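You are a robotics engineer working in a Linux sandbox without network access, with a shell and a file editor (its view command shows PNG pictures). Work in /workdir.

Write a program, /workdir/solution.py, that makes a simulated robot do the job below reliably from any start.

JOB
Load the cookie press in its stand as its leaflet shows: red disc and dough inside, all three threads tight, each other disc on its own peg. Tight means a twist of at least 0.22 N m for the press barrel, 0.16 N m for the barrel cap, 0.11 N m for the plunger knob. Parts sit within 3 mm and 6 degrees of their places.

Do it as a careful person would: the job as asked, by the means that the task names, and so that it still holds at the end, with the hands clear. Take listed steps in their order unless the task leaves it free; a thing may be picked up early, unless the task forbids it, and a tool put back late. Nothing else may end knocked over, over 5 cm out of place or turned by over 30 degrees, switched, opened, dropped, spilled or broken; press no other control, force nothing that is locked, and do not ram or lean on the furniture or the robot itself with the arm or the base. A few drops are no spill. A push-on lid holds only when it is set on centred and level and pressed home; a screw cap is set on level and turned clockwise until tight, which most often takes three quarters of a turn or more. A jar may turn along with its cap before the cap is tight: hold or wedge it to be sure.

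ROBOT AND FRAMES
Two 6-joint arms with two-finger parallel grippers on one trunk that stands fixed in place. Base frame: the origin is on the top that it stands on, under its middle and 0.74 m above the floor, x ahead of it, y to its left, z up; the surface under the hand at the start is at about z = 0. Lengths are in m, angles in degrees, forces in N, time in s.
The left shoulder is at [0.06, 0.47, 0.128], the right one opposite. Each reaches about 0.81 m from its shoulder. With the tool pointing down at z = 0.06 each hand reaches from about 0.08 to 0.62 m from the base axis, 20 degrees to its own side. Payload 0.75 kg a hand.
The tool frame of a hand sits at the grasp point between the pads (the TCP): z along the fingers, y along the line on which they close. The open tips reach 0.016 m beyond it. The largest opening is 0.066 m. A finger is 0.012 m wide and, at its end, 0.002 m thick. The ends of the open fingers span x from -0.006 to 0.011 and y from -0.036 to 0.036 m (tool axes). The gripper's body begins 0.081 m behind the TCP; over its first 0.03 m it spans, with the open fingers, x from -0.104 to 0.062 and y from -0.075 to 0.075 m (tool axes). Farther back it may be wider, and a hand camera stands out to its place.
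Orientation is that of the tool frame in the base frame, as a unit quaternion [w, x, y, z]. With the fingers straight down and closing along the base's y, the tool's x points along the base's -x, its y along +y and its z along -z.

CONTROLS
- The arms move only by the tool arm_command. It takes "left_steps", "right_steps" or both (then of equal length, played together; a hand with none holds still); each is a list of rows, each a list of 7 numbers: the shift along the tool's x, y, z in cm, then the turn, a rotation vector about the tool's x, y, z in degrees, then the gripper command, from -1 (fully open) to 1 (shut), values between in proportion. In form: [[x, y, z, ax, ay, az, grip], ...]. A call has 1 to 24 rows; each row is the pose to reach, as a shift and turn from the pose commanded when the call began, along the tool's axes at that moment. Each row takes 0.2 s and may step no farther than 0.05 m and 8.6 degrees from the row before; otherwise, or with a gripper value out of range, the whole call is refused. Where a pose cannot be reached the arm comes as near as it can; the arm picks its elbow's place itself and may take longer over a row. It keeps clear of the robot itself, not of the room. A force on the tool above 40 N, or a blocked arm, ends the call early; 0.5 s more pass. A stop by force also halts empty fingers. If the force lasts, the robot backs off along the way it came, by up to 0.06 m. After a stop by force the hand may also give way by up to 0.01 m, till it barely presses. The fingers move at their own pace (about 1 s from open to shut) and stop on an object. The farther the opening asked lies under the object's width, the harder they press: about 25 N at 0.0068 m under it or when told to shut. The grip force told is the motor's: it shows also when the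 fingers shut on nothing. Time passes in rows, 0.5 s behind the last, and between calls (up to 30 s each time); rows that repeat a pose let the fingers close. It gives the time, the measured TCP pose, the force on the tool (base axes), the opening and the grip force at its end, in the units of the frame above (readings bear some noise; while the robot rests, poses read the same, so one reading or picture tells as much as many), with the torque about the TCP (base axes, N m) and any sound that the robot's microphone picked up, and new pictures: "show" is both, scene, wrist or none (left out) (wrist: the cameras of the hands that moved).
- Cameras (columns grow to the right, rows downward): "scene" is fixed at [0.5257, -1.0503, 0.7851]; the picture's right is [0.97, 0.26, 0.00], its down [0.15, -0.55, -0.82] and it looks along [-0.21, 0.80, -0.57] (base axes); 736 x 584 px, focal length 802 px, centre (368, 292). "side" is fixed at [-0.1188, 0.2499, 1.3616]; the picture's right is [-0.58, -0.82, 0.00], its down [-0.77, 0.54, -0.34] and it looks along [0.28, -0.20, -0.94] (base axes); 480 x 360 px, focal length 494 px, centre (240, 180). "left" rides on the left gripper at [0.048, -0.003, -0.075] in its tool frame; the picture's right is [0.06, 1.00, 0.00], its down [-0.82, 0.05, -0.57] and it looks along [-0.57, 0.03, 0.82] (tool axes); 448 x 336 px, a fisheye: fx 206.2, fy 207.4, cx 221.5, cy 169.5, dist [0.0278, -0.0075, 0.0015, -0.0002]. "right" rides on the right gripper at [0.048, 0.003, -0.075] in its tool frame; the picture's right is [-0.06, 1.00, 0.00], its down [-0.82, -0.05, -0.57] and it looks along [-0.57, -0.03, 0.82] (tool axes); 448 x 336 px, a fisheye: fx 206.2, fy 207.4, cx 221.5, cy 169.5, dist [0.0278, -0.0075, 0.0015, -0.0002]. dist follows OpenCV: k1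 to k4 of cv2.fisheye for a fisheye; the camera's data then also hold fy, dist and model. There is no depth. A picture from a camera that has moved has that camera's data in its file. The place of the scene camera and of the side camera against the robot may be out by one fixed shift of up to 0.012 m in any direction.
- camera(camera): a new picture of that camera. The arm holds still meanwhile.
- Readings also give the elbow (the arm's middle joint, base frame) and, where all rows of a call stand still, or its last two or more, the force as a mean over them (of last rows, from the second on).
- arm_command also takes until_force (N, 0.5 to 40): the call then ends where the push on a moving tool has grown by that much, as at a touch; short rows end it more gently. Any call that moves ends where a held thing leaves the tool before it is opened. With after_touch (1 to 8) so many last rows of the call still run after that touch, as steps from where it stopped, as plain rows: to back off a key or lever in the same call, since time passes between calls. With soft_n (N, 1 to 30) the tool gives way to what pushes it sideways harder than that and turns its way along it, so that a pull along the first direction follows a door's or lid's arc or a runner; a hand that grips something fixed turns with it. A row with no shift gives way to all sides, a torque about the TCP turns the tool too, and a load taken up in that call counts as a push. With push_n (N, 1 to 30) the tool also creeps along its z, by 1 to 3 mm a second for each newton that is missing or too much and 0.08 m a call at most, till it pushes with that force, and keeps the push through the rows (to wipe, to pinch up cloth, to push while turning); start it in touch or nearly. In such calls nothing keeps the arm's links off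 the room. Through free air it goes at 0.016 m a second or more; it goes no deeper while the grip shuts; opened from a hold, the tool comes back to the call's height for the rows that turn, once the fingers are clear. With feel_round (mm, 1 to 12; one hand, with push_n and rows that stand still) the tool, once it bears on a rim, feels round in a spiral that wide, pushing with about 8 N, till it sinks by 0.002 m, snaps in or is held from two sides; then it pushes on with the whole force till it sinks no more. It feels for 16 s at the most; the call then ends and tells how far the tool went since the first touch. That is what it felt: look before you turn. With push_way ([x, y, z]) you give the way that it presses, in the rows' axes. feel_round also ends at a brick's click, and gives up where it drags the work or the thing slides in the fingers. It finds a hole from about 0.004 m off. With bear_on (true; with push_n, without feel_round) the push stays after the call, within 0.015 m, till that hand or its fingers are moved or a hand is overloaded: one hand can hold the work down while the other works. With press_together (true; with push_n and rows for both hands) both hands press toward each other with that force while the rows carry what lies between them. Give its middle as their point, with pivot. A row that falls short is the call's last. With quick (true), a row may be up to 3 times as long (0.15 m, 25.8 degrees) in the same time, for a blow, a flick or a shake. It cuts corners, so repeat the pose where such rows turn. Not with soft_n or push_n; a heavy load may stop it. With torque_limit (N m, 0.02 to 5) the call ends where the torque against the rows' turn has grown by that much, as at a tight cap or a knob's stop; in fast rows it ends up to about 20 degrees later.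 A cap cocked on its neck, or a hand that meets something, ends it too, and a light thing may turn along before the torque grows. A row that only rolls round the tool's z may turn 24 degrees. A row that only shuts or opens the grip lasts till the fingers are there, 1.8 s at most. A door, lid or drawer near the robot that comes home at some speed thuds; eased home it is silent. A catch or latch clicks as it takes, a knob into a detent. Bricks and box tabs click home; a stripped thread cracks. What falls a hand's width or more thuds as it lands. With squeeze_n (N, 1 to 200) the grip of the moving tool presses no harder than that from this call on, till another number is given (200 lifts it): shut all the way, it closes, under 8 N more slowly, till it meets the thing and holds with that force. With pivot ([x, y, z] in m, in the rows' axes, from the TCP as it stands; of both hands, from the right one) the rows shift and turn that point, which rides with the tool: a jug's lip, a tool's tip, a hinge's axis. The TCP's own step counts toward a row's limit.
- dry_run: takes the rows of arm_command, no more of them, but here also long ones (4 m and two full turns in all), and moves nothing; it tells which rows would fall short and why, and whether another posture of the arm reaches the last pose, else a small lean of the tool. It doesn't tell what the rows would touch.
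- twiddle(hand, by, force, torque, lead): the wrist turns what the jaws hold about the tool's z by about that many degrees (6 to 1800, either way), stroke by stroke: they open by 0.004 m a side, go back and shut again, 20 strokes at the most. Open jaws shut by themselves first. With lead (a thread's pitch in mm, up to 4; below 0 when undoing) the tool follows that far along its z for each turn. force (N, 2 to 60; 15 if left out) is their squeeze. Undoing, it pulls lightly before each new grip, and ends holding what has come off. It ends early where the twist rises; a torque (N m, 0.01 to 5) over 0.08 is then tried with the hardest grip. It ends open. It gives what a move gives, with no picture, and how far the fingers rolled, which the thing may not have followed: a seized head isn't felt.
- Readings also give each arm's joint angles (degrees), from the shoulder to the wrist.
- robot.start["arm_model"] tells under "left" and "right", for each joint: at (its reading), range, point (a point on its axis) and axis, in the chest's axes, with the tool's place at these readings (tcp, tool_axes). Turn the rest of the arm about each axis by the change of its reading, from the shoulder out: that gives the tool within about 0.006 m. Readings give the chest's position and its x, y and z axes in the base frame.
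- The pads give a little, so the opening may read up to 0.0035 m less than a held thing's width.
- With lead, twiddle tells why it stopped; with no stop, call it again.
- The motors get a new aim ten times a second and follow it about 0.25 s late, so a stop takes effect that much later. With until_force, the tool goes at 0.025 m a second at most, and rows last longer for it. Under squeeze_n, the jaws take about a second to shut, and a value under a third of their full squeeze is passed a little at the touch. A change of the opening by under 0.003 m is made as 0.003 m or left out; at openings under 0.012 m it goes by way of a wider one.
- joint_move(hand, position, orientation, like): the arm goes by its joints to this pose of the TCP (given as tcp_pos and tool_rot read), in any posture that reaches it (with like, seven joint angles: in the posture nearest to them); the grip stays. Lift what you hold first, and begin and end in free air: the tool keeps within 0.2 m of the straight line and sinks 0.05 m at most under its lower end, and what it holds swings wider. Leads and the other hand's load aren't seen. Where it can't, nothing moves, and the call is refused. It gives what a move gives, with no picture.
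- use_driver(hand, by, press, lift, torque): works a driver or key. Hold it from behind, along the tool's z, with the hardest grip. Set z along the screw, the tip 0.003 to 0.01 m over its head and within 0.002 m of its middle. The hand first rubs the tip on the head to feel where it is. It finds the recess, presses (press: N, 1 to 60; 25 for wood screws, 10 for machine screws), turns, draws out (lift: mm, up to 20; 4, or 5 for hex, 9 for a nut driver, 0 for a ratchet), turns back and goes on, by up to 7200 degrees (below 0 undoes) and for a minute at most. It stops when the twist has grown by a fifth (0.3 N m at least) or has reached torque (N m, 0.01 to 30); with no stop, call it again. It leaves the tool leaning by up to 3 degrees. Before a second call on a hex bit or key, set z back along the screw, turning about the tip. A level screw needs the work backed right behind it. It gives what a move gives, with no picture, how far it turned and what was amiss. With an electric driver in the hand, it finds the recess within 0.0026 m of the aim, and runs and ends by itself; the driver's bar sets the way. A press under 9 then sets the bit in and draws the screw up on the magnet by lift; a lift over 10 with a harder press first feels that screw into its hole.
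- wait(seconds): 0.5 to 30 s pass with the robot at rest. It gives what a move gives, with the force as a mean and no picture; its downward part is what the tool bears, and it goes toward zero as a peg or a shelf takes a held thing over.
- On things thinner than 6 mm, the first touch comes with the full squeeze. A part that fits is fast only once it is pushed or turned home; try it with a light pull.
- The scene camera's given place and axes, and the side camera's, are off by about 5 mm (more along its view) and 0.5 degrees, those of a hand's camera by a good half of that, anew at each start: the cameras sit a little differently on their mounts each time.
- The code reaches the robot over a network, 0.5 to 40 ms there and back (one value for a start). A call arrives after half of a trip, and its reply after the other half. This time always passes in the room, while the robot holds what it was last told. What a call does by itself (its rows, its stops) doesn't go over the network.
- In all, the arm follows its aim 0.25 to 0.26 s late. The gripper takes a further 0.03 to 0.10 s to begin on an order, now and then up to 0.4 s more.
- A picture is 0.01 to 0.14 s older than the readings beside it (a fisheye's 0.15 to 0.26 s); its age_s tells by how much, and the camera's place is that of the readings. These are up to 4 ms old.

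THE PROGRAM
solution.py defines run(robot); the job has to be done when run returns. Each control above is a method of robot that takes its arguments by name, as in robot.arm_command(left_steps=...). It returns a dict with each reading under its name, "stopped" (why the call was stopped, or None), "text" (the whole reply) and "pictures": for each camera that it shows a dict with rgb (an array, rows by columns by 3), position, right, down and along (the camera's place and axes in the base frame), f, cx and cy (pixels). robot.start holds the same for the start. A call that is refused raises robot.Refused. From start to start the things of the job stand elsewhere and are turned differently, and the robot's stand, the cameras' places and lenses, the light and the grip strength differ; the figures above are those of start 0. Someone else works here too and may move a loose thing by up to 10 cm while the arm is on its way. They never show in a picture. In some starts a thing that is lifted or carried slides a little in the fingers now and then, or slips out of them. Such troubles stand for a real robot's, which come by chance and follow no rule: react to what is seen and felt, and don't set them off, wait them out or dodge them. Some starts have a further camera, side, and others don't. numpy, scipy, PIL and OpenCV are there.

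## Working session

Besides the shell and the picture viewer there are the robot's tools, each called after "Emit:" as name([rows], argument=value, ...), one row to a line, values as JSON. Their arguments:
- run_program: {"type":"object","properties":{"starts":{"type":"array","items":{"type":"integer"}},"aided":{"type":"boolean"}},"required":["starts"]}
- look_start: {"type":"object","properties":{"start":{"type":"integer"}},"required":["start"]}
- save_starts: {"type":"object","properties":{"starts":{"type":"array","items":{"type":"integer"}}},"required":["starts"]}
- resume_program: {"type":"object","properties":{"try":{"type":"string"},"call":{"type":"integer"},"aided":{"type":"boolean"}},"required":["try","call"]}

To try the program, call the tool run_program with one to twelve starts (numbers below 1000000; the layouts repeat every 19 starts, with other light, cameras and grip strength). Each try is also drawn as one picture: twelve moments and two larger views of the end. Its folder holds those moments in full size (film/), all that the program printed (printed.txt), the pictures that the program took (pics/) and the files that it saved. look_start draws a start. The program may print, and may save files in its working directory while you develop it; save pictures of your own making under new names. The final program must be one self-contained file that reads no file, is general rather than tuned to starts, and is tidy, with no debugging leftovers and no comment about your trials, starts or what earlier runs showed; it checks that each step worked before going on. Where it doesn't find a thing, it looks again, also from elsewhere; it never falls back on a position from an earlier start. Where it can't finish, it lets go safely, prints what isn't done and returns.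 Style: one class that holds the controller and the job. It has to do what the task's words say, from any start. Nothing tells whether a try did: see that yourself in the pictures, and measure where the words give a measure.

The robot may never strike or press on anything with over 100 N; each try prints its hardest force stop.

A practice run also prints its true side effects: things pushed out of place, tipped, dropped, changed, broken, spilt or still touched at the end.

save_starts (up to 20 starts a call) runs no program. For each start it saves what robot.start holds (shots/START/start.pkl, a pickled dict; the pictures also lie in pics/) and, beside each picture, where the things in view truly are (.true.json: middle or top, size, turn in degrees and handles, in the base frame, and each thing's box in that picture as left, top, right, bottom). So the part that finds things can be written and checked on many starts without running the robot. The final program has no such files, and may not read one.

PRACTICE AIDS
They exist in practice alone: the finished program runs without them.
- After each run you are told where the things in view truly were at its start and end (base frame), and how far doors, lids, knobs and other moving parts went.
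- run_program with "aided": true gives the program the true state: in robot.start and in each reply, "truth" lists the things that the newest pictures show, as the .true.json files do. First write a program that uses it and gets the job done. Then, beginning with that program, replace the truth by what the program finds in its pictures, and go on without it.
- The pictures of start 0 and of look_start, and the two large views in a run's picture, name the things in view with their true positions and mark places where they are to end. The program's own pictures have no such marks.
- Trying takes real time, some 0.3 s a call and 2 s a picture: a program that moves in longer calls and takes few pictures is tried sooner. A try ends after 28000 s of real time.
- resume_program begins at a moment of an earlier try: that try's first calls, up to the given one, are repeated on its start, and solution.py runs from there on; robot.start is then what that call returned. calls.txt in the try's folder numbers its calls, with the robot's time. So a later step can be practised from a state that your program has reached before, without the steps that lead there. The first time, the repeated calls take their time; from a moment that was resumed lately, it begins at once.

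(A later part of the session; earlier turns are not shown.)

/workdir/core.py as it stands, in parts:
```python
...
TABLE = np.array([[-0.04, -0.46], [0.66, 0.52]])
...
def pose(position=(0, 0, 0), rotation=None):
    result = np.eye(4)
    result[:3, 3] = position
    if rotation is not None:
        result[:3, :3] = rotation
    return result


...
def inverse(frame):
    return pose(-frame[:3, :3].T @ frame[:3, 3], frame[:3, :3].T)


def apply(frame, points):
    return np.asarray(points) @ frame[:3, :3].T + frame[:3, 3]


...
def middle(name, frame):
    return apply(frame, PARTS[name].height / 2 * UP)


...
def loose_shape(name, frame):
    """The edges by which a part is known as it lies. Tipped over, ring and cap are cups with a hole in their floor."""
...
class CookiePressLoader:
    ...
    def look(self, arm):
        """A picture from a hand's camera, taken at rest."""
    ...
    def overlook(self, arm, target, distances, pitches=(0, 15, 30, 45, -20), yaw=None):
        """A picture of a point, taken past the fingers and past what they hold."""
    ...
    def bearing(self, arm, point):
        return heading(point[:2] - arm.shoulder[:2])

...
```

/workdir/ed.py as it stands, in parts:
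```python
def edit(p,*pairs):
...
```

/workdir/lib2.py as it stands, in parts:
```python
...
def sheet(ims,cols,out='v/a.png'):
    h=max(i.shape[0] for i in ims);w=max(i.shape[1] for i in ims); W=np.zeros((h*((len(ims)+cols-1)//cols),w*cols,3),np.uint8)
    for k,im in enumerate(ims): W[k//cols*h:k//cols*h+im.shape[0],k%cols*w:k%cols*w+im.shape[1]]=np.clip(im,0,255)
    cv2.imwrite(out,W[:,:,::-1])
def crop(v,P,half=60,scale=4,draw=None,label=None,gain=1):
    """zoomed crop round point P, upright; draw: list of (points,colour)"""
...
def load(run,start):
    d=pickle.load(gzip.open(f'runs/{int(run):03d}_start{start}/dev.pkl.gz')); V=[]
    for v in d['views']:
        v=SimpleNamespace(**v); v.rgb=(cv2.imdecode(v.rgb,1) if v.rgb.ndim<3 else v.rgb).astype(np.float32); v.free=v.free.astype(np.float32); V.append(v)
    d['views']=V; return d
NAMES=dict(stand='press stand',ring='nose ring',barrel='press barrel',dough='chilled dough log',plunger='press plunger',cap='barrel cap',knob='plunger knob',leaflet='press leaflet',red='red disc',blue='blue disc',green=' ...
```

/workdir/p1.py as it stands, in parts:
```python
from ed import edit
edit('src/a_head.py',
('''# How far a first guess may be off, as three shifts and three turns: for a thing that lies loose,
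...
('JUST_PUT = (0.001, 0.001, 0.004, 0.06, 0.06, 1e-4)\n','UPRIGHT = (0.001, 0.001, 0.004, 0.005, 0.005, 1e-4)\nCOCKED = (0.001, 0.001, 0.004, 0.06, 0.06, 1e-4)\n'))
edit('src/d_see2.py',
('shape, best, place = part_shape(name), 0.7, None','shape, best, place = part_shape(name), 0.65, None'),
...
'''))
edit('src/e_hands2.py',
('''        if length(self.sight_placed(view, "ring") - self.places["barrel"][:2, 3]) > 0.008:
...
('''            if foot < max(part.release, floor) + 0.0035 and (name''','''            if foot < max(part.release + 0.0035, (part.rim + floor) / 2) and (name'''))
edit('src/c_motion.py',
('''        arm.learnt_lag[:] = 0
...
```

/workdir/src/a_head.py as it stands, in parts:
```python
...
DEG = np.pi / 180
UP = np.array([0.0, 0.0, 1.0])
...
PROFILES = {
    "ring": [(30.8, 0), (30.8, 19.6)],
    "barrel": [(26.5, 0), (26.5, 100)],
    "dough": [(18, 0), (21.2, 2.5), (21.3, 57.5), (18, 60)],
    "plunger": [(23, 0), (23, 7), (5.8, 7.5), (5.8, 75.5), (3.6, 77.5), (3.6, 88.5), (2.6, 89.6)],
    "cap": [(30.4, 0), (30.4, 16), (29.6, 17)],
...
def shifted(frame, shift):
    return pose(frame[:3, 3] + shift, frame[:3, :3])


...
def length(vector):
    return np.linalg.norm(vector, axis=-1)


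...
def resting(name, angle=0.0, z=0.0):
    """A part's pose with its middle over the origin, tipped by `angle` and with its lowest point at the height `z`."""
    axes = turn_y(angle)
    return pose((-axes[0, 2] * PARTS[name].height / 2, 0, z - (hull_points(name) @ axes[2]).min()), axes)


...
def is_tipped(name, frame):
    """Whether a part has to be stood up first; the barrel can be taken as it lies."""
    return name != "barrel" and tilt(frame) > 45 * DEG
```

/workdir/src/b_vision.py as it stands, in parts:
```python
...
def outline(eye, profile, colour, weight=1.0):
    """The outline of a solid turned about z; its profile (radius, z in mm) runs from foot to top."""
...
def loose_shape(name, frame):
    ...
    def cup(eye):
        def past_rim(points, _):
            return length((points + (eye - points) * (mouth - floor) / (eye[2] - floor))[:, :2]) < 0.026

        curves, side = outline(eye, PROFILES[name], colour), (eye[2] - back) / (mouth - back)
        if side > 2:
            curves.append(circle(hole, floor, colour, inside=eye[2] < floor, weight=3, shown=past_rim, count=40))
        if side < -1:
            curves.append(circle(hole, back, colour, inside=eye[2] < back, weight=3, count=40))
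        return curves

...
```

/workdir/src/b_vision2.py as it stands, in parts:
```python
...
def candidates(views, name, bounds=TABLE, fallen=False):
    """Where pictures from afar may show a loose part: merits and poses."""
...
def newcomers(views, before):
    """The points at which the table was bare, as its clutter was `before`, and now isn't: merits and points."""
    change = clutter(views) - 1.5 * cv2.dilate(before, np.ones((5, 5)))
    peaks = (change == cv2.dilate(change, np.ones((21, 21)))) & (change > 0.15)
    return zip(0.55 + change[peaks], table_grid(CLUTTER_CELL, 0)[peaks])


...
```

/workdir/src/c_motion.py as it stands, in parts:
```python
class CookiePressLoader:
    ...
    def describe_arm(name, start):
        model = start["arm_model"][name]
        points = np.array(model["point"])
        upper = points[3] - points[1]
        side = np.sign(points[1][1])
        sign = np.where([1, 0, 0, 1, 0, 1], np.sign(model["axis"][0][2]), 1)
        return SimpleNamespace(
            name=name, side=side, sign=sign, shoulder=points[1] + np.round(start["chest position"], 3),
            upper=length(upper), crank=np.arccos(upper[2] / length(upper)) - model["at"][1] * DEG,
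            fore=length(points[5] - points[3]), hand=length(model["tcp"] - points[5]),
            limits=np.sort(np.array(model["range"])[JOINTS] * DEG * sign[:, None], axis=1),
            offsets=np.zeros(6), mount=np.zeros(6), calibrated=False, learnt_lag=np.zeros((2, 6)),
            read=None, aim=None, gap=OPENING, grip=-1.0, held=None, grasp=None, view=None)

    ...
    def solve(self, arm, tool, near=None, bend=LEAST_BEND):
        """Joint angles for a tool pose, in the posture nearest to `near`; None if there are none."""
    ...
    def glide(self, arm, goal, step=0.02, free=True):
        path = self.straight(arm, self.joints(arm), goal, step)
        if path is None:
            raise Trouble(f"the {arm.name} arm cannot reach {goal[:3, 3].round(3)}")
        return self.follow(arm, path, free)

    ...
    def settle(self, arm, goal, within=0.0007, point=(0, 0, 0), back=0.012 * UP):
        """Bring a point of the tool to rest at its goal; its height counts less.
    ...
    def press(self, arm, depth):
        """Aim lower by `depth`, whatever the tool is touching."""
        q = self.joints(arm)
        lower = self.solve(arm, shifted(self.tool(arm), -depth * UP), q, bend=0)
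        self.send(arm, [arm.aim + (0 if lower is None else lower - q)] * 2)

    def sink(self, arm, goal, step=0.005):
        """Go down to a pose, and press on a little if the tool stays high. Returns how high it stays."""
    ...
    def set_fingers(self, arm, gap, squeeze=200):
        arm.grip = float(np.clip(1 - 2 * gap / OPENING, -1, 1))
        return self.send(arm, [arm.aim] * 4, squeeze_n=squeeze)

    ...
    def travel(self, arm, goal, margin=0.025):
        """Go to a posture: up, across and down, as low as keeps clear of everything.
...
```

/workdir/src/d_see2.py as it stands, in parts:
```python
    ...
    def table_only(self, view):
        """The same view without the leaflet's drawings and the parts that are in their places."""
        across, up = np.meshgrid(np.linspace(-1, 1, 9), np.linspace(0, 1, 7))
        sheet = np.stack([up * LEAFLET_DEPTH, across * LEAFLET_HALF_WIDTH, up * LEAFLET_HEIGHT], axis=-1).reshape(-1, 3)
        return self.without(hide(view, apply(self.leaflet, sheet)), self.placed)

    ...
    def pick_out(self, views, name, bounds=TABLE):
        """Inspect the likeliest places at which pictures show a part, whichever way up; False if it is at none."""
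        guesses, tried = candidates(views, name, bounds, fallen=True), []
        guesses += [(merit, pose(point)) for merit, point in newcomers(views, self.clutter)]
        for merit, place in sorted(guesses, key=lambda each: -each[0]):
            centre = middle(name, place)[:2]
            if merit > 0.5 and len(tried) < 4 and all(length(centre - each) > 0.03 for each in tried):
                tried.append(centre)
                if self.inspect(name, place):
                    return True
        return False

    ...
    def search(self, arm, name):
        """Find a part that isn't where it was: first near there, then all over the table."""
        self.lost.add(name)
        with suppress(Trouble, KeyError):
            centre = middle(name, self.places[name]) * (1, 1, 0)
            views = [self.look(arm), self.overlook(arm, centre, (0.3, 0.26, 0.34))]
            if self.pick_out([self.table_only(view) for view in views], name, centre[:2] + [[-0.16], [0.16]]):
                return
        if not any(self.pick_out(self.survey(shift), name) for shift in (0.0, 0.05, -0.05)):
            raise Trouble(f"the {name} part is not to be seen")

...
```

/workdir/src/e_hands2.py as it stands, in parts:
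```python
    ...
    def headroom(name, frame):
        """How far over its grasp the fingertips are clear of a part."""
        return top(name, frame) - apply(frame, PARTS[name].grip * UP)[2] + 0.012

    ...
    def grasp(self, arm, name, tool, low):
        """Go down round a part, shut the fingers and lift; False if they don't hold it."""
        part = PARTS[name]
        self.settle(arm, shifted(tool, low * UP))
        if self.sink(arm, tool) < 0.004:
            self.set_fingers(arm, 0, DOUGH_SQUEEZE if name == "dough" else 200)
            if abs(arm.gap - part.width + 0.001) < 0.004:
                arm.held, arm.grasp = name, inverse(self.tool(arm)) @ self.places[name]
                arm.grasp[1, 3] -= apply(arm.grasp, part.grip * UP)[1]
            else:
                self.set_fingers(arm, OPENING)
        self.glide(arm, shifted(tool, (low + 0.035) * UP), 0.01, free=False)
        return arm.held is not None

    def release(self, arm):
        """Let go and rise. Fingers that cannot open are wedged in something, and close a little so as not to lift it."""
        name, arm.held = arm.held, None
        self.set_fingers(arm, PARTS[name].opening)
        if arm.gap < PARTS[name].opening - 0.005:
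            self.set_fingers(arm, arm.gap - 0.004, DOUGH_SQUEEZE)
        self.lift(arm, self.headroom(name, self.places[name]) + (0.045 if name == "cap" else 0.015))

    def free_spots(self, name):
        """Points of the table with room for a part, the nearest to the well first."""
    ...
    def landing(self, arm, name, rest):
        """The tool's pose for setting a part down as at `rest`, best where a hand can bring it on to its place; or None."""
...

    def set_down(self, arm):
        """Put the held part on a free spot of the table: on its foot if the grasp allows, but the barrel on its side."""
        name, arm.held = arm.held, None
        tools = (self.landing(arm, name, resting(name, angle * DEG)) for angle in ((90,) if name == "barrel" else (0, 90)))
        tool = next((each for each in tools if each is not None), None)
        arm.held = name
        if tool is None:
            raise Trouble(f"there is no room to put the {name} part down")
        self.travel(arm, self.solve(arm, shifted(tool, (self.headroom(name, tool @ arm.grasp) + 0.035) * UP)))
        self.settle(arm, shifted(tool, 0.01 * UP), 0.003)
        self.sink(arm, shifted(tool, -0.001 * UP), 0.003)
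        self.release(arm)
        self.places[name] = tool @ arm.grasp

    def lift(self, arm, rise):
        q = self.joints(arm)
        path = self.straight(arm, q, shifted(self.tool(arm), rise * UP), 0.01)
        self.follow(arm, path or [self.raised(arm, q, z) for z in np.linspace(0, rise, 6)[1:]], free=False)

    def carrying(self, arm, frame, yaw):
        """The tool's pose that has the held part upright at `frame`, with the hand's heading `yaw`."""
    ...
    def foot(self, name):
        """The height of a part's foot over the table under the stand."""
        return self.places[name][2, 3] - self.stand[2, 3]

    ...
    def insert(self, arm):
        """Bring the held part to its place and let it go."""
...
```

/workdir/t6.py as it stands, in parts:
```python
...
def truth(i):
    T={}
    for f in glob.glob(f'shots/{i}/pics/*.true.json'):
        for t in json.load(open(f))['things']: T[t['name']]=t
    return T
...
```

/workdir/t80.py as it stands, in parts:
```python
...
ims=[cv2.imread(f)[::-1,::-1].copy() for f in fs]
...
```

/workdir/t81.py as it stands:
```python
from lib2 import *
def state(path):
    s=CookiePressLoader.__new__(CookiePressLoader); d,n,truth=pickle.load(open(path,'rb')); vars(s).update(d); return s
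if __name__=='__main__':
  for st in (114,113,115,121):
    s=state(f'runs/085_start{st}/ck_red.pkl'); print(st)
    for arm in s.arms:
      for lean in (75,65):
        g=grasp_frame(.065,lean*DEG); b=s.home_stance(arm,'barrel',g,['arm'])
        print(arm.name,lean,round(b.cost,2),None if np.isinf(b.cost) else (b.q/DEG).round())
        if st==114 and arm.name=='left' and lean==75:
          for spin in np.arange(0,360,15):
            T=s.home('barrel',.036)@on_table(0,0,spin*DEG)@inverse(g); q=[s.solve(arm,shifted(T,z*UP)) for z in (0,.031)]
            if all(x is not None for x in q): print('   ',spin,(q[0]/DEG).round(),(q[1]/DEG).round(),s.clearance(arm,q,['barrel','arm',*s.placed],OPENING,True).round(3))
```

```bash
cd /workdir; for s in 1 16 3; do echo "== $s"; grep -h "STAGED\|INSPECT\|INVERT\|SET DOWN\|grasp \|plan \|Trying" runs/088_start$s/log.txt | cut -c1-170; done; echo == 8;  grep -h "STAGED\|INSPECT\|INVERT\|SET DOWN\|grasp \|plan \|Trying\|sight cap" runs/088_start8/log.txt | cut -c1-150 | awk 'NR<32 || !/cap/'
```

```text
== 1
   [134] grasp ring True gap 60.5
STAGED ring 90 drop 0.003 wanted yaw 120 {'centre': [0.489, 0.339, 0.031], 'yaw': -152.0, 'tilt': 90, 'foot_top_z': [0.0, 0.062]}
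   [162] INSPECT ring True 0.77 views 3 guess err [  3.   9. -21.] err [ 5.8 -4.2 -1.5] tilt 91 90
INVERT no plan
   [176] INSPECT ring True 0.78 views 3 guess err [  7. -11. -21.] err [ 5.8 -4.3 -1.2] tilt 91 90
 plan ring 1.34 left lean 45
   [193] grasp ring True gap 60.2
   [207] SET DOWN ring tilt 0 0 err [-6. -3.  0.]
   [224] INSPECT ring True 0.88 views 3 guess err [-20. -11.   0.] err [ 3.5  0.7 -0.3] tilt 1 0
 plan ring 0.03 right lean 0
   [238] grasp ring True gap 60.8
   [251] SET DOWN ring tilt 0 0 err [-1. -6. -0.]
Trying RESULT ring ok 0 251
   [266] grasp knob True gap 38.1
STAGED knob 90 drop 0.02 wanted yaw 200 {'centre': [0.502, -0.169, 0.017], 'yaw': 131.0, 'tilt': 59, 'foot_top_z': [-0.014, 0.047]}
   [291] INSPECT knob True 0.84 views 3 guess err [-1.4 -6.9 -0.2] err [-0.7 -7.2  0.4] tilt 60 59
 plan knob 0.46 right lean -45
   [305] grasp knob True gap 38.7
   [319] SET DOWN knob tilt 0 0 err [ 4.  -4.  -0.5]
   [336] INSPECT knob True 0.85 views 3 guess err [-2.  -6.  -0.5] err [ 3.4 -3.  -0.5] tilt 1 0
 plan knob 0.03 right lean 30
   [353] grasp knob True gap 38.1
   [366] SET DOWN knob tilt 0 0 err [ 1.  -7.  -0.5]
Trying RESULT knob ok 0 366
   [384] grasp plunger True gap 10.9
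STAGED plunger 90 drop 0.02 wanted yaw 280 {'centre': [0.097, 0.235, 0.014], 'yaw': 7.0, 'tilt': 103, 'foot_top_z': [-0.023, 0.051]}
   [411] INSPECT plunger False 0.56 views 2 guess err [ 3. 33. 31.] err [ 5.3 -1.4 -0. ] tilt 105 103
   [417] INSPECT plunger False 0.31 views 1 guess err [-137.  169.   31.] err [-112.8  144.6   45.8] tilt 4 103
   [431] INSPECT plunger False 0.26 views 3 guess err [-113. -339.   31.] err [ -77.8 -302.4   17.8] tilt 123 103
   [448] INSPECT plunger True 0.63 views 3 guess err [ 5.6 -1.3 -0.1] err [ 4.1 -2.2 -1.4] tilt 105 103
 plan plunger 1.61 left lean 75
   [465] grasp plunger True gap 10.9
   [479] SET DOWN plunger tilt 0 0 err [ 2. -4. -0.]
   [495] INSPECT plunger False 0.38 views 3 guess err [  10. -302.    0.] err [  58.1 -276.5   24.7] tilt 5 0
   [505] INSPECT plunger True 0.79 views 3 guess err [ 2. 10.  0.] err [ 2.9 -3.1  0.9] tilt 0 0
 plan plunger 0.03 left lean 0
   [520] grasp plunger True gap 11.2
   [531] SET DOWN plunger tilt 0 0 err [ 2. -2. -0.]
Trying RESULT plunger ok 0 531
   [549] grasp blue True gap 50.9
STAGED blue 10 drop 0.08 wanted yaw 240 {'centre': [0.316, -0.077, 0.031], 'yaw': -52.0, 'tilt': 0, 'foot_top_z': [0.028, 0.034]}
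   [583] INSPECT blue False 0.16 views 3 guess err [ 84. -95. -28.] err [  85.8 -100.8  -14.8] tilt 8 0
   [594] INSPECT blue True 0.96 views 3 guess err [ 1.9 -2.  -0.7] err [ 1.1 -2.6  0.4] tilt 2 0
 plan blue 0.92 right lean 0
   [608] grasp blue True gap 50.6
Trying RESULT blue ok 0 630
   [647] grasp green True gap 50.9
STAGED green 15 drop 0.06 wanted yaw 280 {'centre': [0.378, -0.329, 0.014], 'yaw': -151.0, 'tilt': 26, 'foot_top_z': [-0.005, 0.033]}
   [673] INSPECT green False 0.18 views 3 guess err [ 22. 121. -11.] err [ 23.2 150.    4.3] tilt 1 26
   [684] INSPECT green True 0.97 views 3 guess err [-5.  -3.7  2. ] err [-4.2 -4.   0.7] tilt 25 26
 plan green 3.18 right lean 0
   [696] grasp green True gap 50.6
Trying RESULT green ok 0 721
== 16
   [134] grasp ring True gap 60.5
STAGED ring 90 drop 0.003 wanted yaw 240 {'centre': [0.398, 0.273, 0.031], 'yaw': -29.0, 'tilt': 90, 'foot_top_z': [-0.005, 0.068]}
   [161] INSPECT ring True 0.87 views 3 guess err [  2.  -1. -21.] err [ 3.5 -3.8 -0.6] tilt 91 90
INVERT no plan
   [175] INSPECT ring True 0.89 views 3 guess err [ -2.  -9. -21.] err [ 3.5 -3.6 -0.5] tilt 91 90
 plan ring 0.84 left lean 45
   [187] grasp ring True gap 59.8
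   [197] SET DOWN ring tilt 0 0 err [-3. -0.  0.]
   [210] INSPECT ring False 0.35 views 2 guess err [-157.  -18.    0.] err [-134.     4.8   53.4] tilt 94 0
   [221] INSPECT ring True 0.89 views 3 guess err [11. -2.  0.] err [-1.7  0.5  0.9] tilt 1 0
 plan ring 0.06 right lean 0
   [240] grasp ring True gap 60.9
   [249] SET DOWN ring tilt 0 0 err [-3. -1. -0.]
Trying RESULT ring ok 0 249
   [266] grasp knob True gap 38.5
STAGED knob 90 drop 0.02 wanted yaw 160 {'centre': [0.172, 0.108, 0.017], 'yaw': 29.0, 'tilt': 59, 'foot_top_z': [-0.014, 0.047]}
   [293] INSPECT knob True 0.91 views 3 guess err [ 0.4 -0.4 -0.2] err [ 0.2 -0.3 -0.1] tilt 58 59
 plan knob 0.66 left lean 45
   [305] grasp knob True gap 38.5
   [315] SET DOWN knob tilt 0 0 err [-6.  -2.  -0.5]
   [332] INSPECT knob False 0.39 views 3 guess err [-118.   -56.    -0.5] err [-153.3 -102.2    4.5] tilt 175 0
   [343] INSPECT knob True 0.94 views 3 guess err [-6.  -4.  -0.5] err [-3.3 -1.3 -0.5] tilt 2 0
 plan knob 0.2 left lean 30
   [364] grasp knob True gap 38.5
   [375] SET DOWN knob tilt 0 0 err [-7.   2.  -0.5]
Trying RESULT knob ok 0 375
   [398] grasp plunger True gap 10.9
STAGED plunger 90 drop 0.02 wanted yaw 40 {'centre': [0.425, 0.379, 0.014], 'yaw': 107.0, 'tilt': 103, 'foot_top_z': [-0.027, 0.055]}
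   [420] INSPECT plunger False 0.22 views 1 guess err [-225.  133.   31.] err [-235.1   93.3   31.7] tilt 5 103
   [429] INSPECT plunger True 0.79 views 3 guess err [ -5. -27.  31.] err [ 6.  -4.2  0.1] tilt 104 103
 plan plunger 2.01 left lean 75
   [442] grasp plunger True gap 10.9
   [456] SET DOWN plunger tilt 0 0 err [-8.  1. -0.]
   [472] INSPECT plunger False 0.34 views 3 guess err [ -70. -153.    0.] err [ -67.3 -185.4  -43.5] tilt 101 0
   [481] INSPECT plunger True 0.82 views 3 guess err [-2. 11.  0.] err [-3.5 -1.7  0.8] tilt 0 0
 plan plunger 1.18 left lean 15
   [501] grasp plunger True gap 10.9
   [512] SET DOWN plunger tilt 0 0 err [-4. -1.  0.]
Trying RESULT plunger ok 0 512
   [530] grasp blue True gap 50.8
STAGED blue 10 drop 0.08 wanted yaw 280 {'centre': [0.24, -0.061, 0.036], 'yaw': -49.0, 'tilt': 11, 'foot_top_z': [0.027, 0.046]}
   [564] INSPECT blue False 0.15 views 2 guess err [-276.   93.  -33.] err [-321.6  101.   -13.9] tilt 8 11
   [575] INSPECT blue False 0.14 views 3 guess err [-120.   89.  -33.] err [-104.2   49.9   -3.8] tilt 15 11
   [588] INSPECT blue False 0.15 views 3 guess err [ 52. -91. -33.] err [ 53.  -73.   -1.7] tilt 23 11
   [600] INSPECT blue False 0.08 views 3 guess err [-56. 245. -33.] err [-42.1 253.2 -26.6] tilt 3 11
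   [654] INSPECT blue False 0.15 views 3 guess err [136.  41. -33.] err [108.   13.6  -5.5] tilt 14 11
   [665] INSPECT blue False 0.13 views 3 guess err [-116.   89.  -33.] err [-94.5  53.5  -4.7] tilt 15 11
   [678] INSPECT blue False 0.13 views 3 guess err [ 76. -95. -33.] err [ 80.4 -64.4 -29.3] tilt 12 11
   [689] INSPECT blue True 0.95 views 3 guess err [  4.  21. -33.] err [-3.1 -1.1  0.3] tilt 11 11
 plan blue 2.13 right lean 0
   [704] grasp blue True gap 50.0
Trying RESULT blue ok 0 731
   [748] grasp green True gap 50.8
STAGED green 15 drop 0.06 wanted yaw 200 {'centre': [0.264, -0.273, 0.016], 'yaw': -59.0, 'tilt': 0, 'foot_top_z': [0.013, 0.019]}
   [773] INSPECT green True 0.97 views 3 guess err [-3.8 -0.5 -0. ] err [-3.7 -0.7 -0.5] tilt 1 0
 plan green 0.16 right lean 0
   [785] grasp green True gap 50.4
Trying RESULT green ok 0 811
== 3
   [132] grasp cap True gap 60.5
STAGED cap 90 drop 0.003 wanted yaw 120 {'centre': [0.424, 0.302, 0.031], 'yaw': 31.0, 'tilt': 90, 'foot_top_z': [-0.011, 0.074]}
   [159] INSPECT cap True 0.82 views 3 guess err [ -0.   -2.  -22.5] err [ 5.8 -3.5  0.1] tilt 90 90
   [173] grasp cap True gap 60.2
   [187] SET DOWN cap tilt 90 90 err [ 6.   1.  -0.6]
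== 8
   [127] sight cap 0.98/85 0.98/85 err [-3.6  1.5  0.1] tilt 0.0
   [130] sight cap 1.00/91 1.00/91 err [-3.3  1.7  0.1] tilt 0.0
   [134] grasp cap True gap 60.9
STAGED cap 90 drop 0.003 wanted yaw 120 {'centre': [0.463, 0.389, 0.031], 'yaw': -146.0, 'tilt': 96, 'foot_top_z': [-0.011, 0.074]}
   [161] INSPECT cap True 0.83 views 3 guess err [-11.   11.  -22.5] err [-5.7  1.9  1.1] tilt 95 96
   [168] sight cap 1.00/76 1.00/76 err [-5.1  1.8  1.2] tilt 95.3
   [172] sight cap 1.00/76 1.00/76 err [-5.1  1.6  1.3] tilt 95.3
   [176] grasp cap True gap 60.2
INVERTED cap 180
   [199] INSPECT cap True 0.96 views 3 guess err [-4.9  0.9 -0.5] err [-5.   1.3  0.8] tilt 179 180
 plan cap 3.22 right lean -135
   [208] sight cap 0.99/181 0.99/181 err [-4.   0.5 -3.7] tilt 178.9
   [212] sight cap 0.99/192 1.00/192 err [-4.   0.6 -3.9] tilt 178.9
   [215] sight cap 0.91/175 0.91/175 err [-4.1  0.1 -3.5] tilt 178.9
   [221] grasp cap True gap 60.1
   [232] SET DOWN cap tilt 90 180 err [-34.   -7.   21.4]
   [246] INSPECT cap True 0.96 views 3 guess err [-3.5  2.6 -0.5] err [-2.2  2.1 -1.9] tilt 177 180
 plan cap 3.83 right lean -135
   [253] sight cap 0.99/192 0.99/192 err [-3.3  1.2 -0.9] tilt 177.5
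   [256] sight cap 0.89/196 0.88/196 err [-3.9  0.8 -0.5] tilt 177.5
   [262] grasp cap True gap 60.9
   [273] SET DOWN cap tilt 90 96 err [-4.  -2.  -0.6]
   [288] INSPECT cap True 0.87 views 3 guess err [-18.    4.  -22.5] err [-4.3  0.   1.1] tilt 96 96
 plan cap 1.73 left lean 58
   [295] sight cap 1.00/69 1.00/69 err [-4.7  0.6  1.1] tilt 95.7
   [298] sight cap 1.00/66 1.00/66 err [-4.6  0.8  1.2] tilt 95.7
   [303] grasp cap False gap 66.0
   [320] INSPECT cap True 0.98 views 3 guess err [-4.1  0.4 -0.5] err [-4.5  0.6  1. ] tilt 179 180
 plan cap 2.86 right lean -135
   [328] sight cap 0.97/187 0.98/187 err [-2.5 -0.1 -4.3] tilt 178.7
   [331] sight cap 0.97/191 0.97/191 err [-2.4  0.4 -4.8] tilt 178.7
   [900] grasp dough True gap 38.4
STAGED dough 80 drop 0.03 wanted yaw 0 {'centre': [0.291, 0.314, 0.026], 'yaw': 92.0, 'tilt': 90, 'foot_top_z': [0.0, 0.051]}
   [926] INSPECT dough True 0.98 views 3 guess err [-5.4  1.1 -0.7] err [-5.9  1.1  1. ] tilt 91 90
 plan dough 0.32 left lean 45
   [938] grasp dough True gap 38.2
   [951] SET DOWN dough tilt 0 0 err [-31.  32.  -0.]
   [967] INSPECT dough True 0.91 views 3 guess err [-23.  26.   0.] err [-3.1  1.8 -0.1] tilt 0 0
 plan dough 0.84 right lean 30
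   [983] grasp dough True gap 38.2
   [991] SET DOWN dough tilt 0 0 err [-4.  1. -0.]
Trying RESULT dough ok 0 991
   [1008] grasp ring True gap 60.9
STAGED ring 90 drop 0.003 wanted yaw 240 {'centre': [0.398, 0.334, 0.031], 'yaw': -32.0, 'tilt': 90, 'foot_top_z': [-0.012, 0.074]}
   [1036] INSPECT ring True 0.85 views 3 guess err [-10.   6. -21.] err [-5.4  1.5  1.2] tilt 91 90
 plan ring 0.92 left lean 45
   [1051] grasp ring True gap 60.3
   [1063] SET DOWN ring tilt 0 0 err [-4.  2.  0.]
   [1077] INSPECT ring True 0.91 views 3 guess err [12. 18.  0.] err [-4.5  0.7  1.5] tilt 1 0
 plan ring 0.43 right lean 15
   [1096] grasp ring True gap 61.1
   [1104] SET DOWN ring tilt 0 0 err [-1.  1. -0.]
Trying RESULT ring ok 0 1104
   [1120] grasp yellow True gap 50.8
STAGED yellow 20 drop 0.08 wanted yaw 160 {'centre': [0.324, -0.136, 0.036], 'yaw': 14.0, 'tilt': 12, 'foot_top_z': [0.027, 0.045]}
   [1157] INSPECT yellow False 0.29 views 3 guess err [124. 152. -33.] err [140.6 165.2 -25.4] tilt 13 12
   [1167] INSPECT yellow False 0.45 views 2 guess err [  96. -324.  -33.] err [ 100.  -389.4  -11.2] tilt 17 12
   [1179] INSPECT yellow False 0.21 views 3 guess err [-68.  72. -33.] err [-26.4  82.5 -20.5] tilt 24 12
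   [1190] INSPECT yellow True 0.97 views 3 guess err [-2.8  3.8 -5.7] err [-3.4  2.   0.2] tilt 11 12
 plan yellow 0.71 right lean 0
   [1202] grasp yellow True gap 50.8
Trying RESULT yellow ok 0 1226
   [1240] grasp barrel True gap 51.9
STAGED barrel 20 drop 0.06 wanted yaw 320 {'centre': [0.462, -0.111, 0.075], 'yaw': 116.0, 'tilt': 7, 'foot_top_z': [0.021, 0.128]}
   [1274] INSPECT barrel False 0.39 views 3 guess err [-14. 127. -25.] err [ 20.5 157.5   2.7] tilt 8 7
   [1283] INSPECT barrel False 0.28 views 3 guess err [-214.  211.  -25.] err [-239.7  225.8  -19.1] tilt 13 7
   [1294] INSPECT barrel True 0.94 views 3 guess err [-7.2  2.9  2.3] err [-4.8  2.1 -0.5] tilt 6 7
 plan barrel 0.48 right lean 75
   [1310] grasp barrel True gap 51.7
Trying again barrel there is no room to put the barrel part down
Trying again barrel there is no room to put the barrel part down
Trying again barrel there is no room to put the barrel part down
```

```bash
cd /workdir; grep -h "INSPECT cap\|SET DOWN cap\|grasp cap\|plan cap\|Trying\|held cap" runs/088_start8/log.txt | cut -c1-170 | sed -n 6,70p; echo; grep -h "cap" runs/088_start3/log.txt | tail -6 | cut -c1-170; grep -h "dough" runs/088_start8/log.txt | sed -n 8,14p | cut -c1-170
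```

```text
   [178] held cap 0.24/73 0.64/73 change [-3.2 -0.4 -0.8] 5.3 err [-5.2  1.1  0.8] foot 107.8 tilt 90.0 90 F [0.6, 0.3, -2.1]
   [199] INSPECT cap True 0.96 views 3 guess err [-4.9  0.9 -0.5] err [-5.   1.3  0.8] tilt 179 180
 plan cap 3.22 right lean -135
   [221] grasp cap True gap 60.1
   [223] held cap 0.26/74 0.31/78 change [ 0.  -1.1  0.9] 1.5 err [-4.5  0.3 -4.2] foot 72.3 tilt 179.3 179 F [0.2, -0.3, -2.1]
   [232] SET DOWN cap tilt 90 180 err [-34.   -7.   21.4]
   [246] INSPECT cap True 0.96 views 3 guess err [-3.5  2.6 -0.5] err [-2.2  2.1 -1.9] tilt 177 180
 plan cap 3.83 right lean -135
   [262] grasp cap True gap 60.9
   [264] held cap 0.78/76 0.16/68 change [ 0.3 -0.8  1.8] 2.8 err [-4.5  1.9 -0.9] foot 74.6 tilt 179.0 180 F [-1.0, 0.0, -2.0]
   [273] SET DOWN cap tilt 90 96 err [-4.  -2.  -0.6]
   [288] INSPECT cap True 0.87 views 3 guess err [-18.    4.  -22.5] err [-4.3  0.   1.1] tilt 96 96
 plan cap 1.73 left lean 58
   [303] grasp cap False gap 66.0
   [320] INSPECT cap True 0.98 views 3 guess err [-4.1  0.4 -0.5] err [-4.5  0.6  1. ] tilt 179 180
 plan cap 2.86 right lean -135
   [345] grasp cap True gap 60.1
   [347] held cap 0.22/74 0.33/79 change [-0.8 -1.3  0.1] 1.8 err [-3.6  1.3 -4.4] foot 70.1 tilt 179.2 180 F [1.7, 1.6, -1.5]
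   [354] SET DOWN cap tilt 90 180 err [-32.  -29.   21.4]
   [370] INSPECT cap True 0.98 views 3 guess err [-5.5  0.7 -0.6] err [-4.9  0.8  1. ] tilt 179 180
 plan cap 3.17 right lean -135
   [395] grasp cap True gap 60.1
   [397] held cap 0.22/73 0.31/78 change [ 0.4 -1.4  1.1] 1.6 err [-4.4  0.4 -4. ] foot 69.5 tilt 179.2 180 F [0.4, 0.5, -2.3]
   [404] SET DOWN cap tilt 90 91 err [-4.   2.  -2.6]
   [420] INSPECT cap True 0.97 views 3 guess err [ 23.   29.  -24.5] err [ 23.5  31.  -23.3] tilt 179 91
 plan cap 3.17 right lean -135
   [438] grasp cap True gap 60.2
   [440] held cap 0.23/73 0.29/65 change [-0.9 -1.   0.9] 1.7 err [-4.1  1.3 -3.7] foot 71.8 tilt 179.5 180 F [-0.4, 1.2, -2.2]
   [447] SET DOWN cap tilt 90 180 err [-34.  -21.   21.4]
   [463] INSPECT cap True 0.97 views 3 guess err [-4.8  1.1 -0.6] err [-4.5  1.3  0.9] tilt 178 180
Trying again cap the cap part could not be picked up
 plan cap 3.2 right lean -135
   [487] grasp cap True gap 60.5
   [489] held cap 0.22/73 0.36/79 change [ 0.2 -1.1  0.2] 2.1 err [-3.9  0.8 -3.4] foot 71.1 tilt 179.3 179 F [0.6, 0.1, -2.4]
   [496] SET DOWN cap tilt 90 180 err [-20.   -5.   21.4]
   [512] INSPECT cap True 0.97 views 3 guess err [-4.9  1.3 -0.6] err [-4.5  1.   0.9] tilt 178 180
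 plan cap 3.27 right lean -135
   [539] INSPECT cap True 0.98 views 3 guess err [ 15.4 -12.   -0.5] err [ 16.1 -11.2   0.6] tilt 179 180
 plan cap 3.71 left lean -135
   [554] grasp cap True gap 60.7
   [556] held cap 0.19/73 0.37/76 change [ 0.  -0.   1.2] 0.6 err [-3.6  0.6  0.7] foot 73.2 tilt 179.5 179 F [-0.6, -0.2, -2.3]
   [564] SET DOWN cap tilt 90 96 err [ 2.   7.  -0.6]
   [581] INSPECT cap False 0.0 views 3 guess err [-184.   325.   -22.5] err [-221.1  315.9   -0.3] tilt 92 96
   [591] INSPECT cap False 0.07 views 3 guess err [ 76.  -27.  -22.5] err [31.1  3.1  8.2] tilt 162 96
   [604] INSPECT cap False 0.05 views 3 guess err [-216.  -199.   -22.5] err [-179.5 -197.    34.3] tilt 91 96
   [615] INSPECT cap False 0.16 views 3 guess err [ -60.  -151.   -22.5] err [ -37.5 -183.8   16.5] tilt 98 96
   [671] INSPECT cap False 0.14 views 2 guess err [-400.  -115.   -22.5] err [-413.5  -89.2   24.4] tilt 90 96
   [682] INSPECT cap True 0.87 views 3 guess err [-10.3  -0.3  -0.4] err [-4.5  1.1  0.7] tilt 96 96
 plan cap 2.92 left lean -135
   [698] grasp cap True gap 60.7
   [700] held cap 0.22/75 0.37/77 change [0.7 0.1 1. ] 0.5 err [-3.7  1.2  0.9] foot 108.8 tilt 95.9 96 F [1.0, -0.9, -1.4]
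   [709] SET DOWN cap tilt 90 90 err [-5.  -3.   0.4]
   [723] INSPECT cap True 0.9 views 3 guess err [  5.   21.  -21.5] err [-5.2  0.8  1.2] tilt 90 90
 plan cap 1.35 left lean 45
   [743] INSPECT cap True 0.92 views 3 guess err [-4.7  0.6  0.6] err [-5.2  0.9  1.4] tilt 90 90
 plan cap 1.36 left lean 45
   [762] INSPECT cap True 0.91 views 3 guess err [-4.5  0.8  0.6] err [-5.1  0.9  0.8] tilt 90 90
Trying again cap the cap part could not be picked up
 plan cap 1.35 left lean 45
   [786] INSPECT cap True 0.9 views 3 guess err [-4.9  0.8  0.6] err [-5.1  0.8  1. ] tilt 90 90
 plan cap 1.35 left lean 45
   [806] INSPECT cap True 0.92 views 3 guess err [-4.7  0.8  0.6] err [-5.1  1.   1.1] tilt 90 90
 plan cap 1.36 left lean 45
   [825] INSPECT cap True 0.89 views 3 guess err [-4.7  0.6  0.6] err [-5.   0.9  1.1] tilt 90 90
 plan cap 1.36 left lean 45

   [164] sight cap 1.00/170 1.00/170 err [ 5.9 -4.1  0.5] tilt 90.2
   [168] sight cap 0.76/192 0.76/192 err [ 5.5 -3.6 -0. ] tilt 90.2
   [173] grasp cap True gap 60.2
   [175] held cap 0.47/74 0.32/66 change [ 0.4 -0.5 -0. ] 2.1 err [ 6.8 -4.2 -0.4] foot 108.4 tilt 88.1 90 F [1.3, 0.2, -2.4]
   [187] SET DOWN cap tilt 90 90 err [ 6.   1.  -0.6]
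Not done: put the ring part, put the red part, put the barrel part, screw the barrel part, put the dough part, put the plunger part, put the cap part, screw the cap part,
STAGED dough 80 drop 0.03 wanted yaw 0 {'centre': [0.291, 0.314, 0.026], 'yaw': 92.0, 'tilt': 90, 'foot_top_z': [0.0, 0.051]}
== checkpoint staged_dough call 911 t=1217.0
   [926] INSPECT dough True 0.98 views 3 guess err [-5.4  1.1 -0.7] err [-5.9  1.1  1. ] tilt 91 90
 plan dough 0.32 left lean 45
   [931] sight dough 1.00/79 1.00/78 err [-5.4  1.2  1.6] tilt 90.7
   [934] sight dough 1.00/80 1.00/80 err [-4.7  1.4  1.5] tilt 90.7
   [938] grasp dough True gap 38.2
```

```bash
cd /workdir; grep -A8 "\[723\]" runs/088_start8/log.txt | cut -c1-170; cat t80.py; cat > t92.py <<'EOF'
from lib2 import *
def drawfit(v,n,F,half=60,scale=2.2,label=None):
    sh=loose_shape(n,F); pts=np.vstack([c.points for c in sh(apply(inverse(F),v.pose[:3,3]))]+[np.zeros((0,3))])
    return crop(v,middle(n,F),half,scale,[(apply(F,pts),(0,255,0))],label)
if __name__=='__main__':
    V=load(sys.argv[1],sys.argv[2])['views']; ims=[]
    for v in V:
        if any(a<=v.n<=b for a,b in eval(sys.argv[4])):
            n=sys.argv[3]; F=getattr(v,'seen',None); ims.append(drawfit(v,n,v.places[n] if F is None else F,110,1.3,v.n))
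    sheet(ims[:20],5)
EOF
python3 t92.py 88 8 cap "[(223,223),(295,310),(724,732),(513,526)]"
```

```text
   [723] INSPECT cap True 0.9 views 3 guess err [  5.   21.  -21.5] err [-5.2  0.8  1.2] tilt 90 90
 plan cap 1.35 left lean 45
   [729] sight cap 0.39/196 0.39/196 err None tilt None
   [743] INSPECT cap True 0.92 views 3 guess err [-4.7  0.6  0.6] err [-5.2  0.9  1.4] tilt 90 90
 plan cap 1.36 left lean 45
   [748] sight cap 0.39/196 0.39/196 err None tilt None
   [762] INSPECT cap True 0.91 views 3 guess err [-4.5  0.8  0.6] err [-5.1  0.9  0.8] tilt 90 90
Trying again cap the cap part could not be picked up
 plan cap 1.35 left lean 45
import cv2,glob,numpy as np,sys
run,start,a,b=sys.argv[1],sys.argv[2],int(sys.argv[3]),int(sys.argv[4]); step=int(sys.argv[5]) if len(sys.argv)>5 else 1
num=lambda f:int(f.split('/')[-1].split('_')[0])
fs=[f for f in sorted(glob.glob(f'runs/{int(run):03d}_start{start}/pics/*.png'),key=num) if a<=num(f)<=b and 'scene' not in f and 'side' not in f][::step][:12]
print([f.split('/')[-1] for f in fs])
ims=[cv2.imread(f)[::-1,::-1].copy() for f in fs]
for im,f in zip(ims,fs): cv2.putText(im,f.split('/')[-1],(3,14),0,.5,(0,255,255),1)
while len(ims)%3: ims.append(ims[0]*0)
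cv2.imwrite('v/a.png',np.vstack([np.hstack(ims[k:k+3]) for k in range(0,len(ims),3)]))
```

View /workdir/v/a.png

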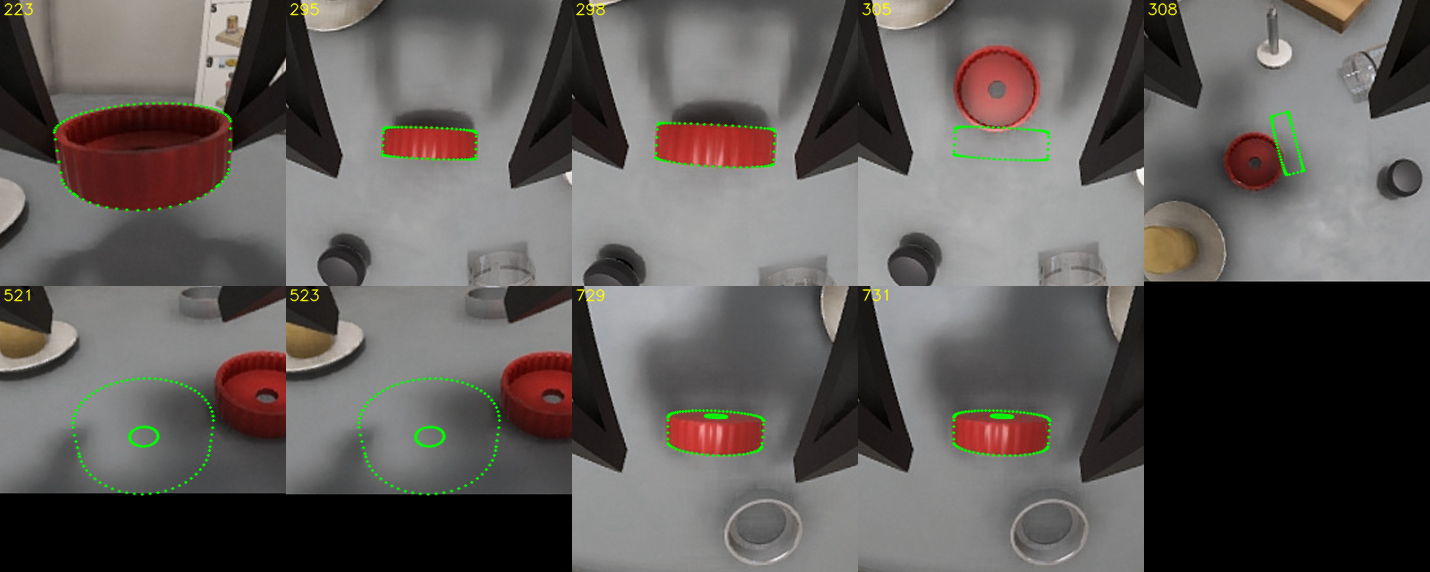

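```bash
cd /workdir; cat > /tmp/p.py <<'EOF'
import sys; sys.path.insert(0,'/workdir')
from ed import edit
edit('src/b_vision.py',
('''        curves, side = outline(eye, PROFILES[name], colour), (eye[2] - back) / (mouth - back)
        if side > 2:''','''        curves, side = outline(eye, PROFILES[name], colour), np.sign(mouth - back) * (eye[2] - back) / length(eye)
        if side > 0.45:'''),('''        if side < -1:''','''        if side < -0.45:'''))
edit('src/d_see2.py',
('''            views = [self.look(arm), self.overlook(arm, centre, (0.3, 0.26, 0.34))]
''','''            views = [self.overlook(arm, centre, (0.3, 0.26, 0.34), yaw=self.bearing(arm, centre) + aside * DEG) for aside in (60, -60)]
'''),
('''        guesses += [(merit, pose(point)) for merit, point in newcomers(views, self.clutter)]
''','''        others = [middle(other, frame)[:2] for other, frame in self.places.items() if other != name]
        guesses += [(merit, pose(point)) for merit, point in newcomers(views, self.clutter)
                    if all(length(point[:2] - each) > 0.04 for each in others)]
'''),('len(tried) < 4','len(tried) < 5'))
edit('src/b_vision2.py',('0.55 + change[peaks]','0.55 + 0.5 * change[peaks]'))
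edit('src/c_motion.py',('held=None, grasp=None, view=None','held=None, grasp=None, taken=None, view=None'))
edit('src/e_hands2.py',
('''                arm.held, arm.grasp = name, inverse(self.tool(arm)) @ self.places[name]
''','''                arm.held, arm.grasp, arm.taken = name, inverse(self.tool(arm)) @ self.places[name], tool
'''),
(('    def set_down(self, arm):','    def lift(self'),'''    def set_down(self, arm):
        """Put the held part on a free spot of the table, or else where it was: the barrel on its side, all else on its foot.

        Where the grasp only allows a part's side, it is tipped on from there between lightly pressing pads.
        """
        name, arm.held = arm.held, None
        tools = (self.landing(arm, name, resting(name, angle * DEG)) for angle in ((90, 0) if name == "barrel" else (0, 90)))
        tool = next((each for each in tools if each is not None), arm.taken)
        arm.held, place = name, tool @ arm.grasp
        self.travel(arm, self.solve(arm, shifted(tool, (self.headroom(name, place) + 0.035) * UP)))
        self.settle(arm, shifted(tool, 0.01 * UP), 0.003)
        self.sink(arm, shifted(tool, -0.001 * UP), 0.003)
        if name in ("ring", "cap") and is_tipped(name, place):
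            self.press(arm, 0.003)
            self.set_fingers(arm, 0, LIGHT_SQUEEZE)
            self.glide(arm, shifted(tool, -0.028 * place[:3, 2] * (1, 1, 0) - 0.007 * UP), 0.004, free=False)
        self.release(arm)
        self.places[name] = place

'''),('DOUGH_SQUEEZE','LIGHT_SQUEEZE'))
edit('src/a_head.py',('DOUGH_SQUEEZE','LIGHT_SQUEEZE'))
EOF
python3 /tmp/p.py; python3 build.py x2.py e16.py; cat > t93.py <<'EOF'
from t81 import *
import re
for st in (1,16,8):
    V=load(88,st)['views']
    for n in ('blue','green','yellow','barrel','plunger'):
        try: s=state(f'runs/088_start{st}/ck_staged_{n}.pkl'); k0=pickle.load(open(f'runs/088_start{st}/ck_staged_{n}.pkl','rb'))[1]
        except FileNotFoundError: continue
        i=next(i for i,v in enumerate(V) if v.n>k0 and getattr(v,'kind','')=='near')
        views=[s.table_only(V[i-1])]; P=np.array(V[i].truth[NAMES[n]]['centre'])
        C=[(m,F,'s') for m,F in candidates(views,n,P[:2]+[[-.16],[.16]],True)]+[(m,pose(p),'N') for m,p in newcomers(views,s.clutter) if all(length((p-middle(o,G))[:2])>.04 for o,G in s.places.items() if o!=n)]
        D=[]
        for m,F,k in sorted(C,key=lambda e:-e[0]):
            if all(length((middle(n,F)-middle(n,G))[:2])>.03 for _,G,_ in D): D.append((m,F,k))
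        print(st,n,[f'{k}{m:.2f}:{length((middle(n,F)-P)[:2])*1e3:.0f}' for m,F,k in D[:5]])
s=state('runs/088_start8/ck_staged_barrel.pkl'); print(s.free_spots('barrel'),np.array(s.trays))
EOF
python3 t93.py
```

```text
1 blue ['s1.19:3', 's0.56:134', 's0.36:59', 's0.21:115', 's0.19:92']
1 green ['s1.12:3', 'N0.69:115', 'N0.69:172', 'N0.65:395', 's0.37:32']
1 plunger ['N0.87:29', 's0.84:6', 'N0.71:357', 's0.58:77', 's0.45:162']
16 blue ['s1.19:1', 'N0.88:291', 'N0.68:48', 's0.30:106', 's0.21:138']
16 green ['s1.29:3', 'N0.76:388', 's0.27:32', 's0.26:161', 's0.25:42']
16 plunger ['s0.86:8', 's0.53:35', 's0.50:41', 's0.48:211', 's0.39:190']
8 yellow ['s1.19:5', 's0.48:211', 's0.43:34', 's0.37:88', 's0.31:109']
8 barrel ['s1.01:109', 's0.74:82', 's0.65:109', 'N0.65:14', 's0.63:99']
[[0.43 0.3  0.  ]
 [0.43 0.33 0.  ]
 [0.43 0.36 0.  ]
 [0.13 0.24 0.  ]
 [0.1  0.24 0.  ]
 [0.43 0.39 0.  ]
 [0.13 0.27 0.  ]
 [0.4  0.39 0.  ]
 [0.1  0.27 0.  ]] [[ 0.19 -0.11  0.02]
 [ 0.28  0.31  0.  ]
 [ 0.42 -0.24  0.01]]
```

```bash
cd /workdir; cat > t94.py <<'EOF'
from t81 import *
V=load(88,16)['views']; s=state('runs/088_start16/ck_staged_blue.pkl'); n='blue'
for a,b in ((552,557),(601,645)):
    views=[s.table_only(v) for v in V if a<=v.n<=b and getattr(v,'kind','')!='near']; P=np.array(views[-1].truth[NAMES[n]]['centre']); print([v.n for v in views])
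    print([(round(float(m),2),((middle(n,F)-P)*1e3).round()) for m,F in sorted(candidates(views,n,TABLE,True),key=lambda e:-e[0])[:4]])
    print([(round(float(m),2),(p-P).round(2)) for m,p in newcomers(views,s.clutter)])
EOF
python3 t94.py; grep -n "def candidates" -A18 core.py | head -30; grep -n "def pick_out" -A16 core.py
```

```text
[554]
[(1.17, array([-1.,  0., -6.])), (1.0, array([-1.,  1., -6.])), (0.79, array([  1.,   3., -20.])), (0.62, array([  1.,   7., -20.]))]
[(0.77, array([ 0.06, -0.09, -0.04])), (0.68, array([-0.04, -0.03, -0.04])), (0.63, array([-0.14,  0.07, -0.04])), (0.88, array([-0.28,  0.09, -0.04]))]
[604, 607, 610, 613, 616, 619, 622, 627, 630, 633, 636, 639, 642, 645]
[(0.78, array([-2.,  1., -6.])), (0.51, array([ 11.,  23., -20.])), (0.48, array([ 4.,  7., -6.])), (0.39, array([ 4.,  6., -6.]))]
[(0.8, array([ 0.08, -0.09, -0.04])), (0.66, array([ 0.  ,  0.02, -0.04])), (0.82, array([ 0.14,  0.04, -0.04])), (0.8, array([-0.12,  0.09, -0.04]))]
602:def candidates(views, name, bounds=TABLE, fallen=False):
603-    """Where pictures from afar may show a loose part: merits and poses."""
604-    found = []
605-    for rest, yaws, odds in resting_poses(name, fallen):
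606-        shape = loose_shape(name, rest)
607-        for score, guess in likely_poses(views, shape, rest, yaws, bounds, count=8):
608-            centre = middle(name, guess)
609-            rim = circle(0.028, min(centre[2], 0.015), None, centre=centre[:2], count=12).points
610-            showing = [view for view in views if sample(view.free, project(view, rim)[None]).mean() > 0.8]
611-            fits = [fit([view], shape, guess, AFAR, (4, 2.5, 2.5), pose(centre))
612-                    for view in sorted(showing, key=lambda view: length(view.pose[:3, 3] - centre))[:3]]
613-            if fits:
614-                scatter = length(np.std([each.pose[:3, 3] for each in fits], axis=0))
615-                found.append((np.mean([each.share for each in fits]) + 0.3 * score - 15 * scatter + odds, best_supported(fits).pose))
616-    return found
617-
618-
619-def clutter(views):
620-    """How much detail the pictures show over each cell of the table."""
1215:    def pick_out(self, views, name, bounds=TABLE):
1216-        """Inspect the likeliest places at which pictures show a part, whichever way up; False if it is at none."""
1217-        guesses, tried = candidates(views, name, bounds, fallen=True), []
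1218-        others = [middle(other, frame)[:2] for other, frame in self.places.items() if other != name]
1219-        guesses += [(merit, pose(point)) for merit, point in newcomers(views, self.clutter)
1220-                    if all(length(point[:2] - each) > 0.04 for each in others)]
1221-        for merit, place in sorted(guesses, key=lambda each: -each[0]):
1222-            centre = middle(name, place)[:2]
1223-            if merit > 0.5 and len(tried) < 5 and all(length(centre - each) > 0.03 for each in tried):
1224-                tried.append(centre)
1225-                if self.inspect(name, place):
1226-                    return True
1227-        return False
1228-
1229-    def take_stock(self):
1230-        views = self.survey()
1231-        for name in PARTS:
```

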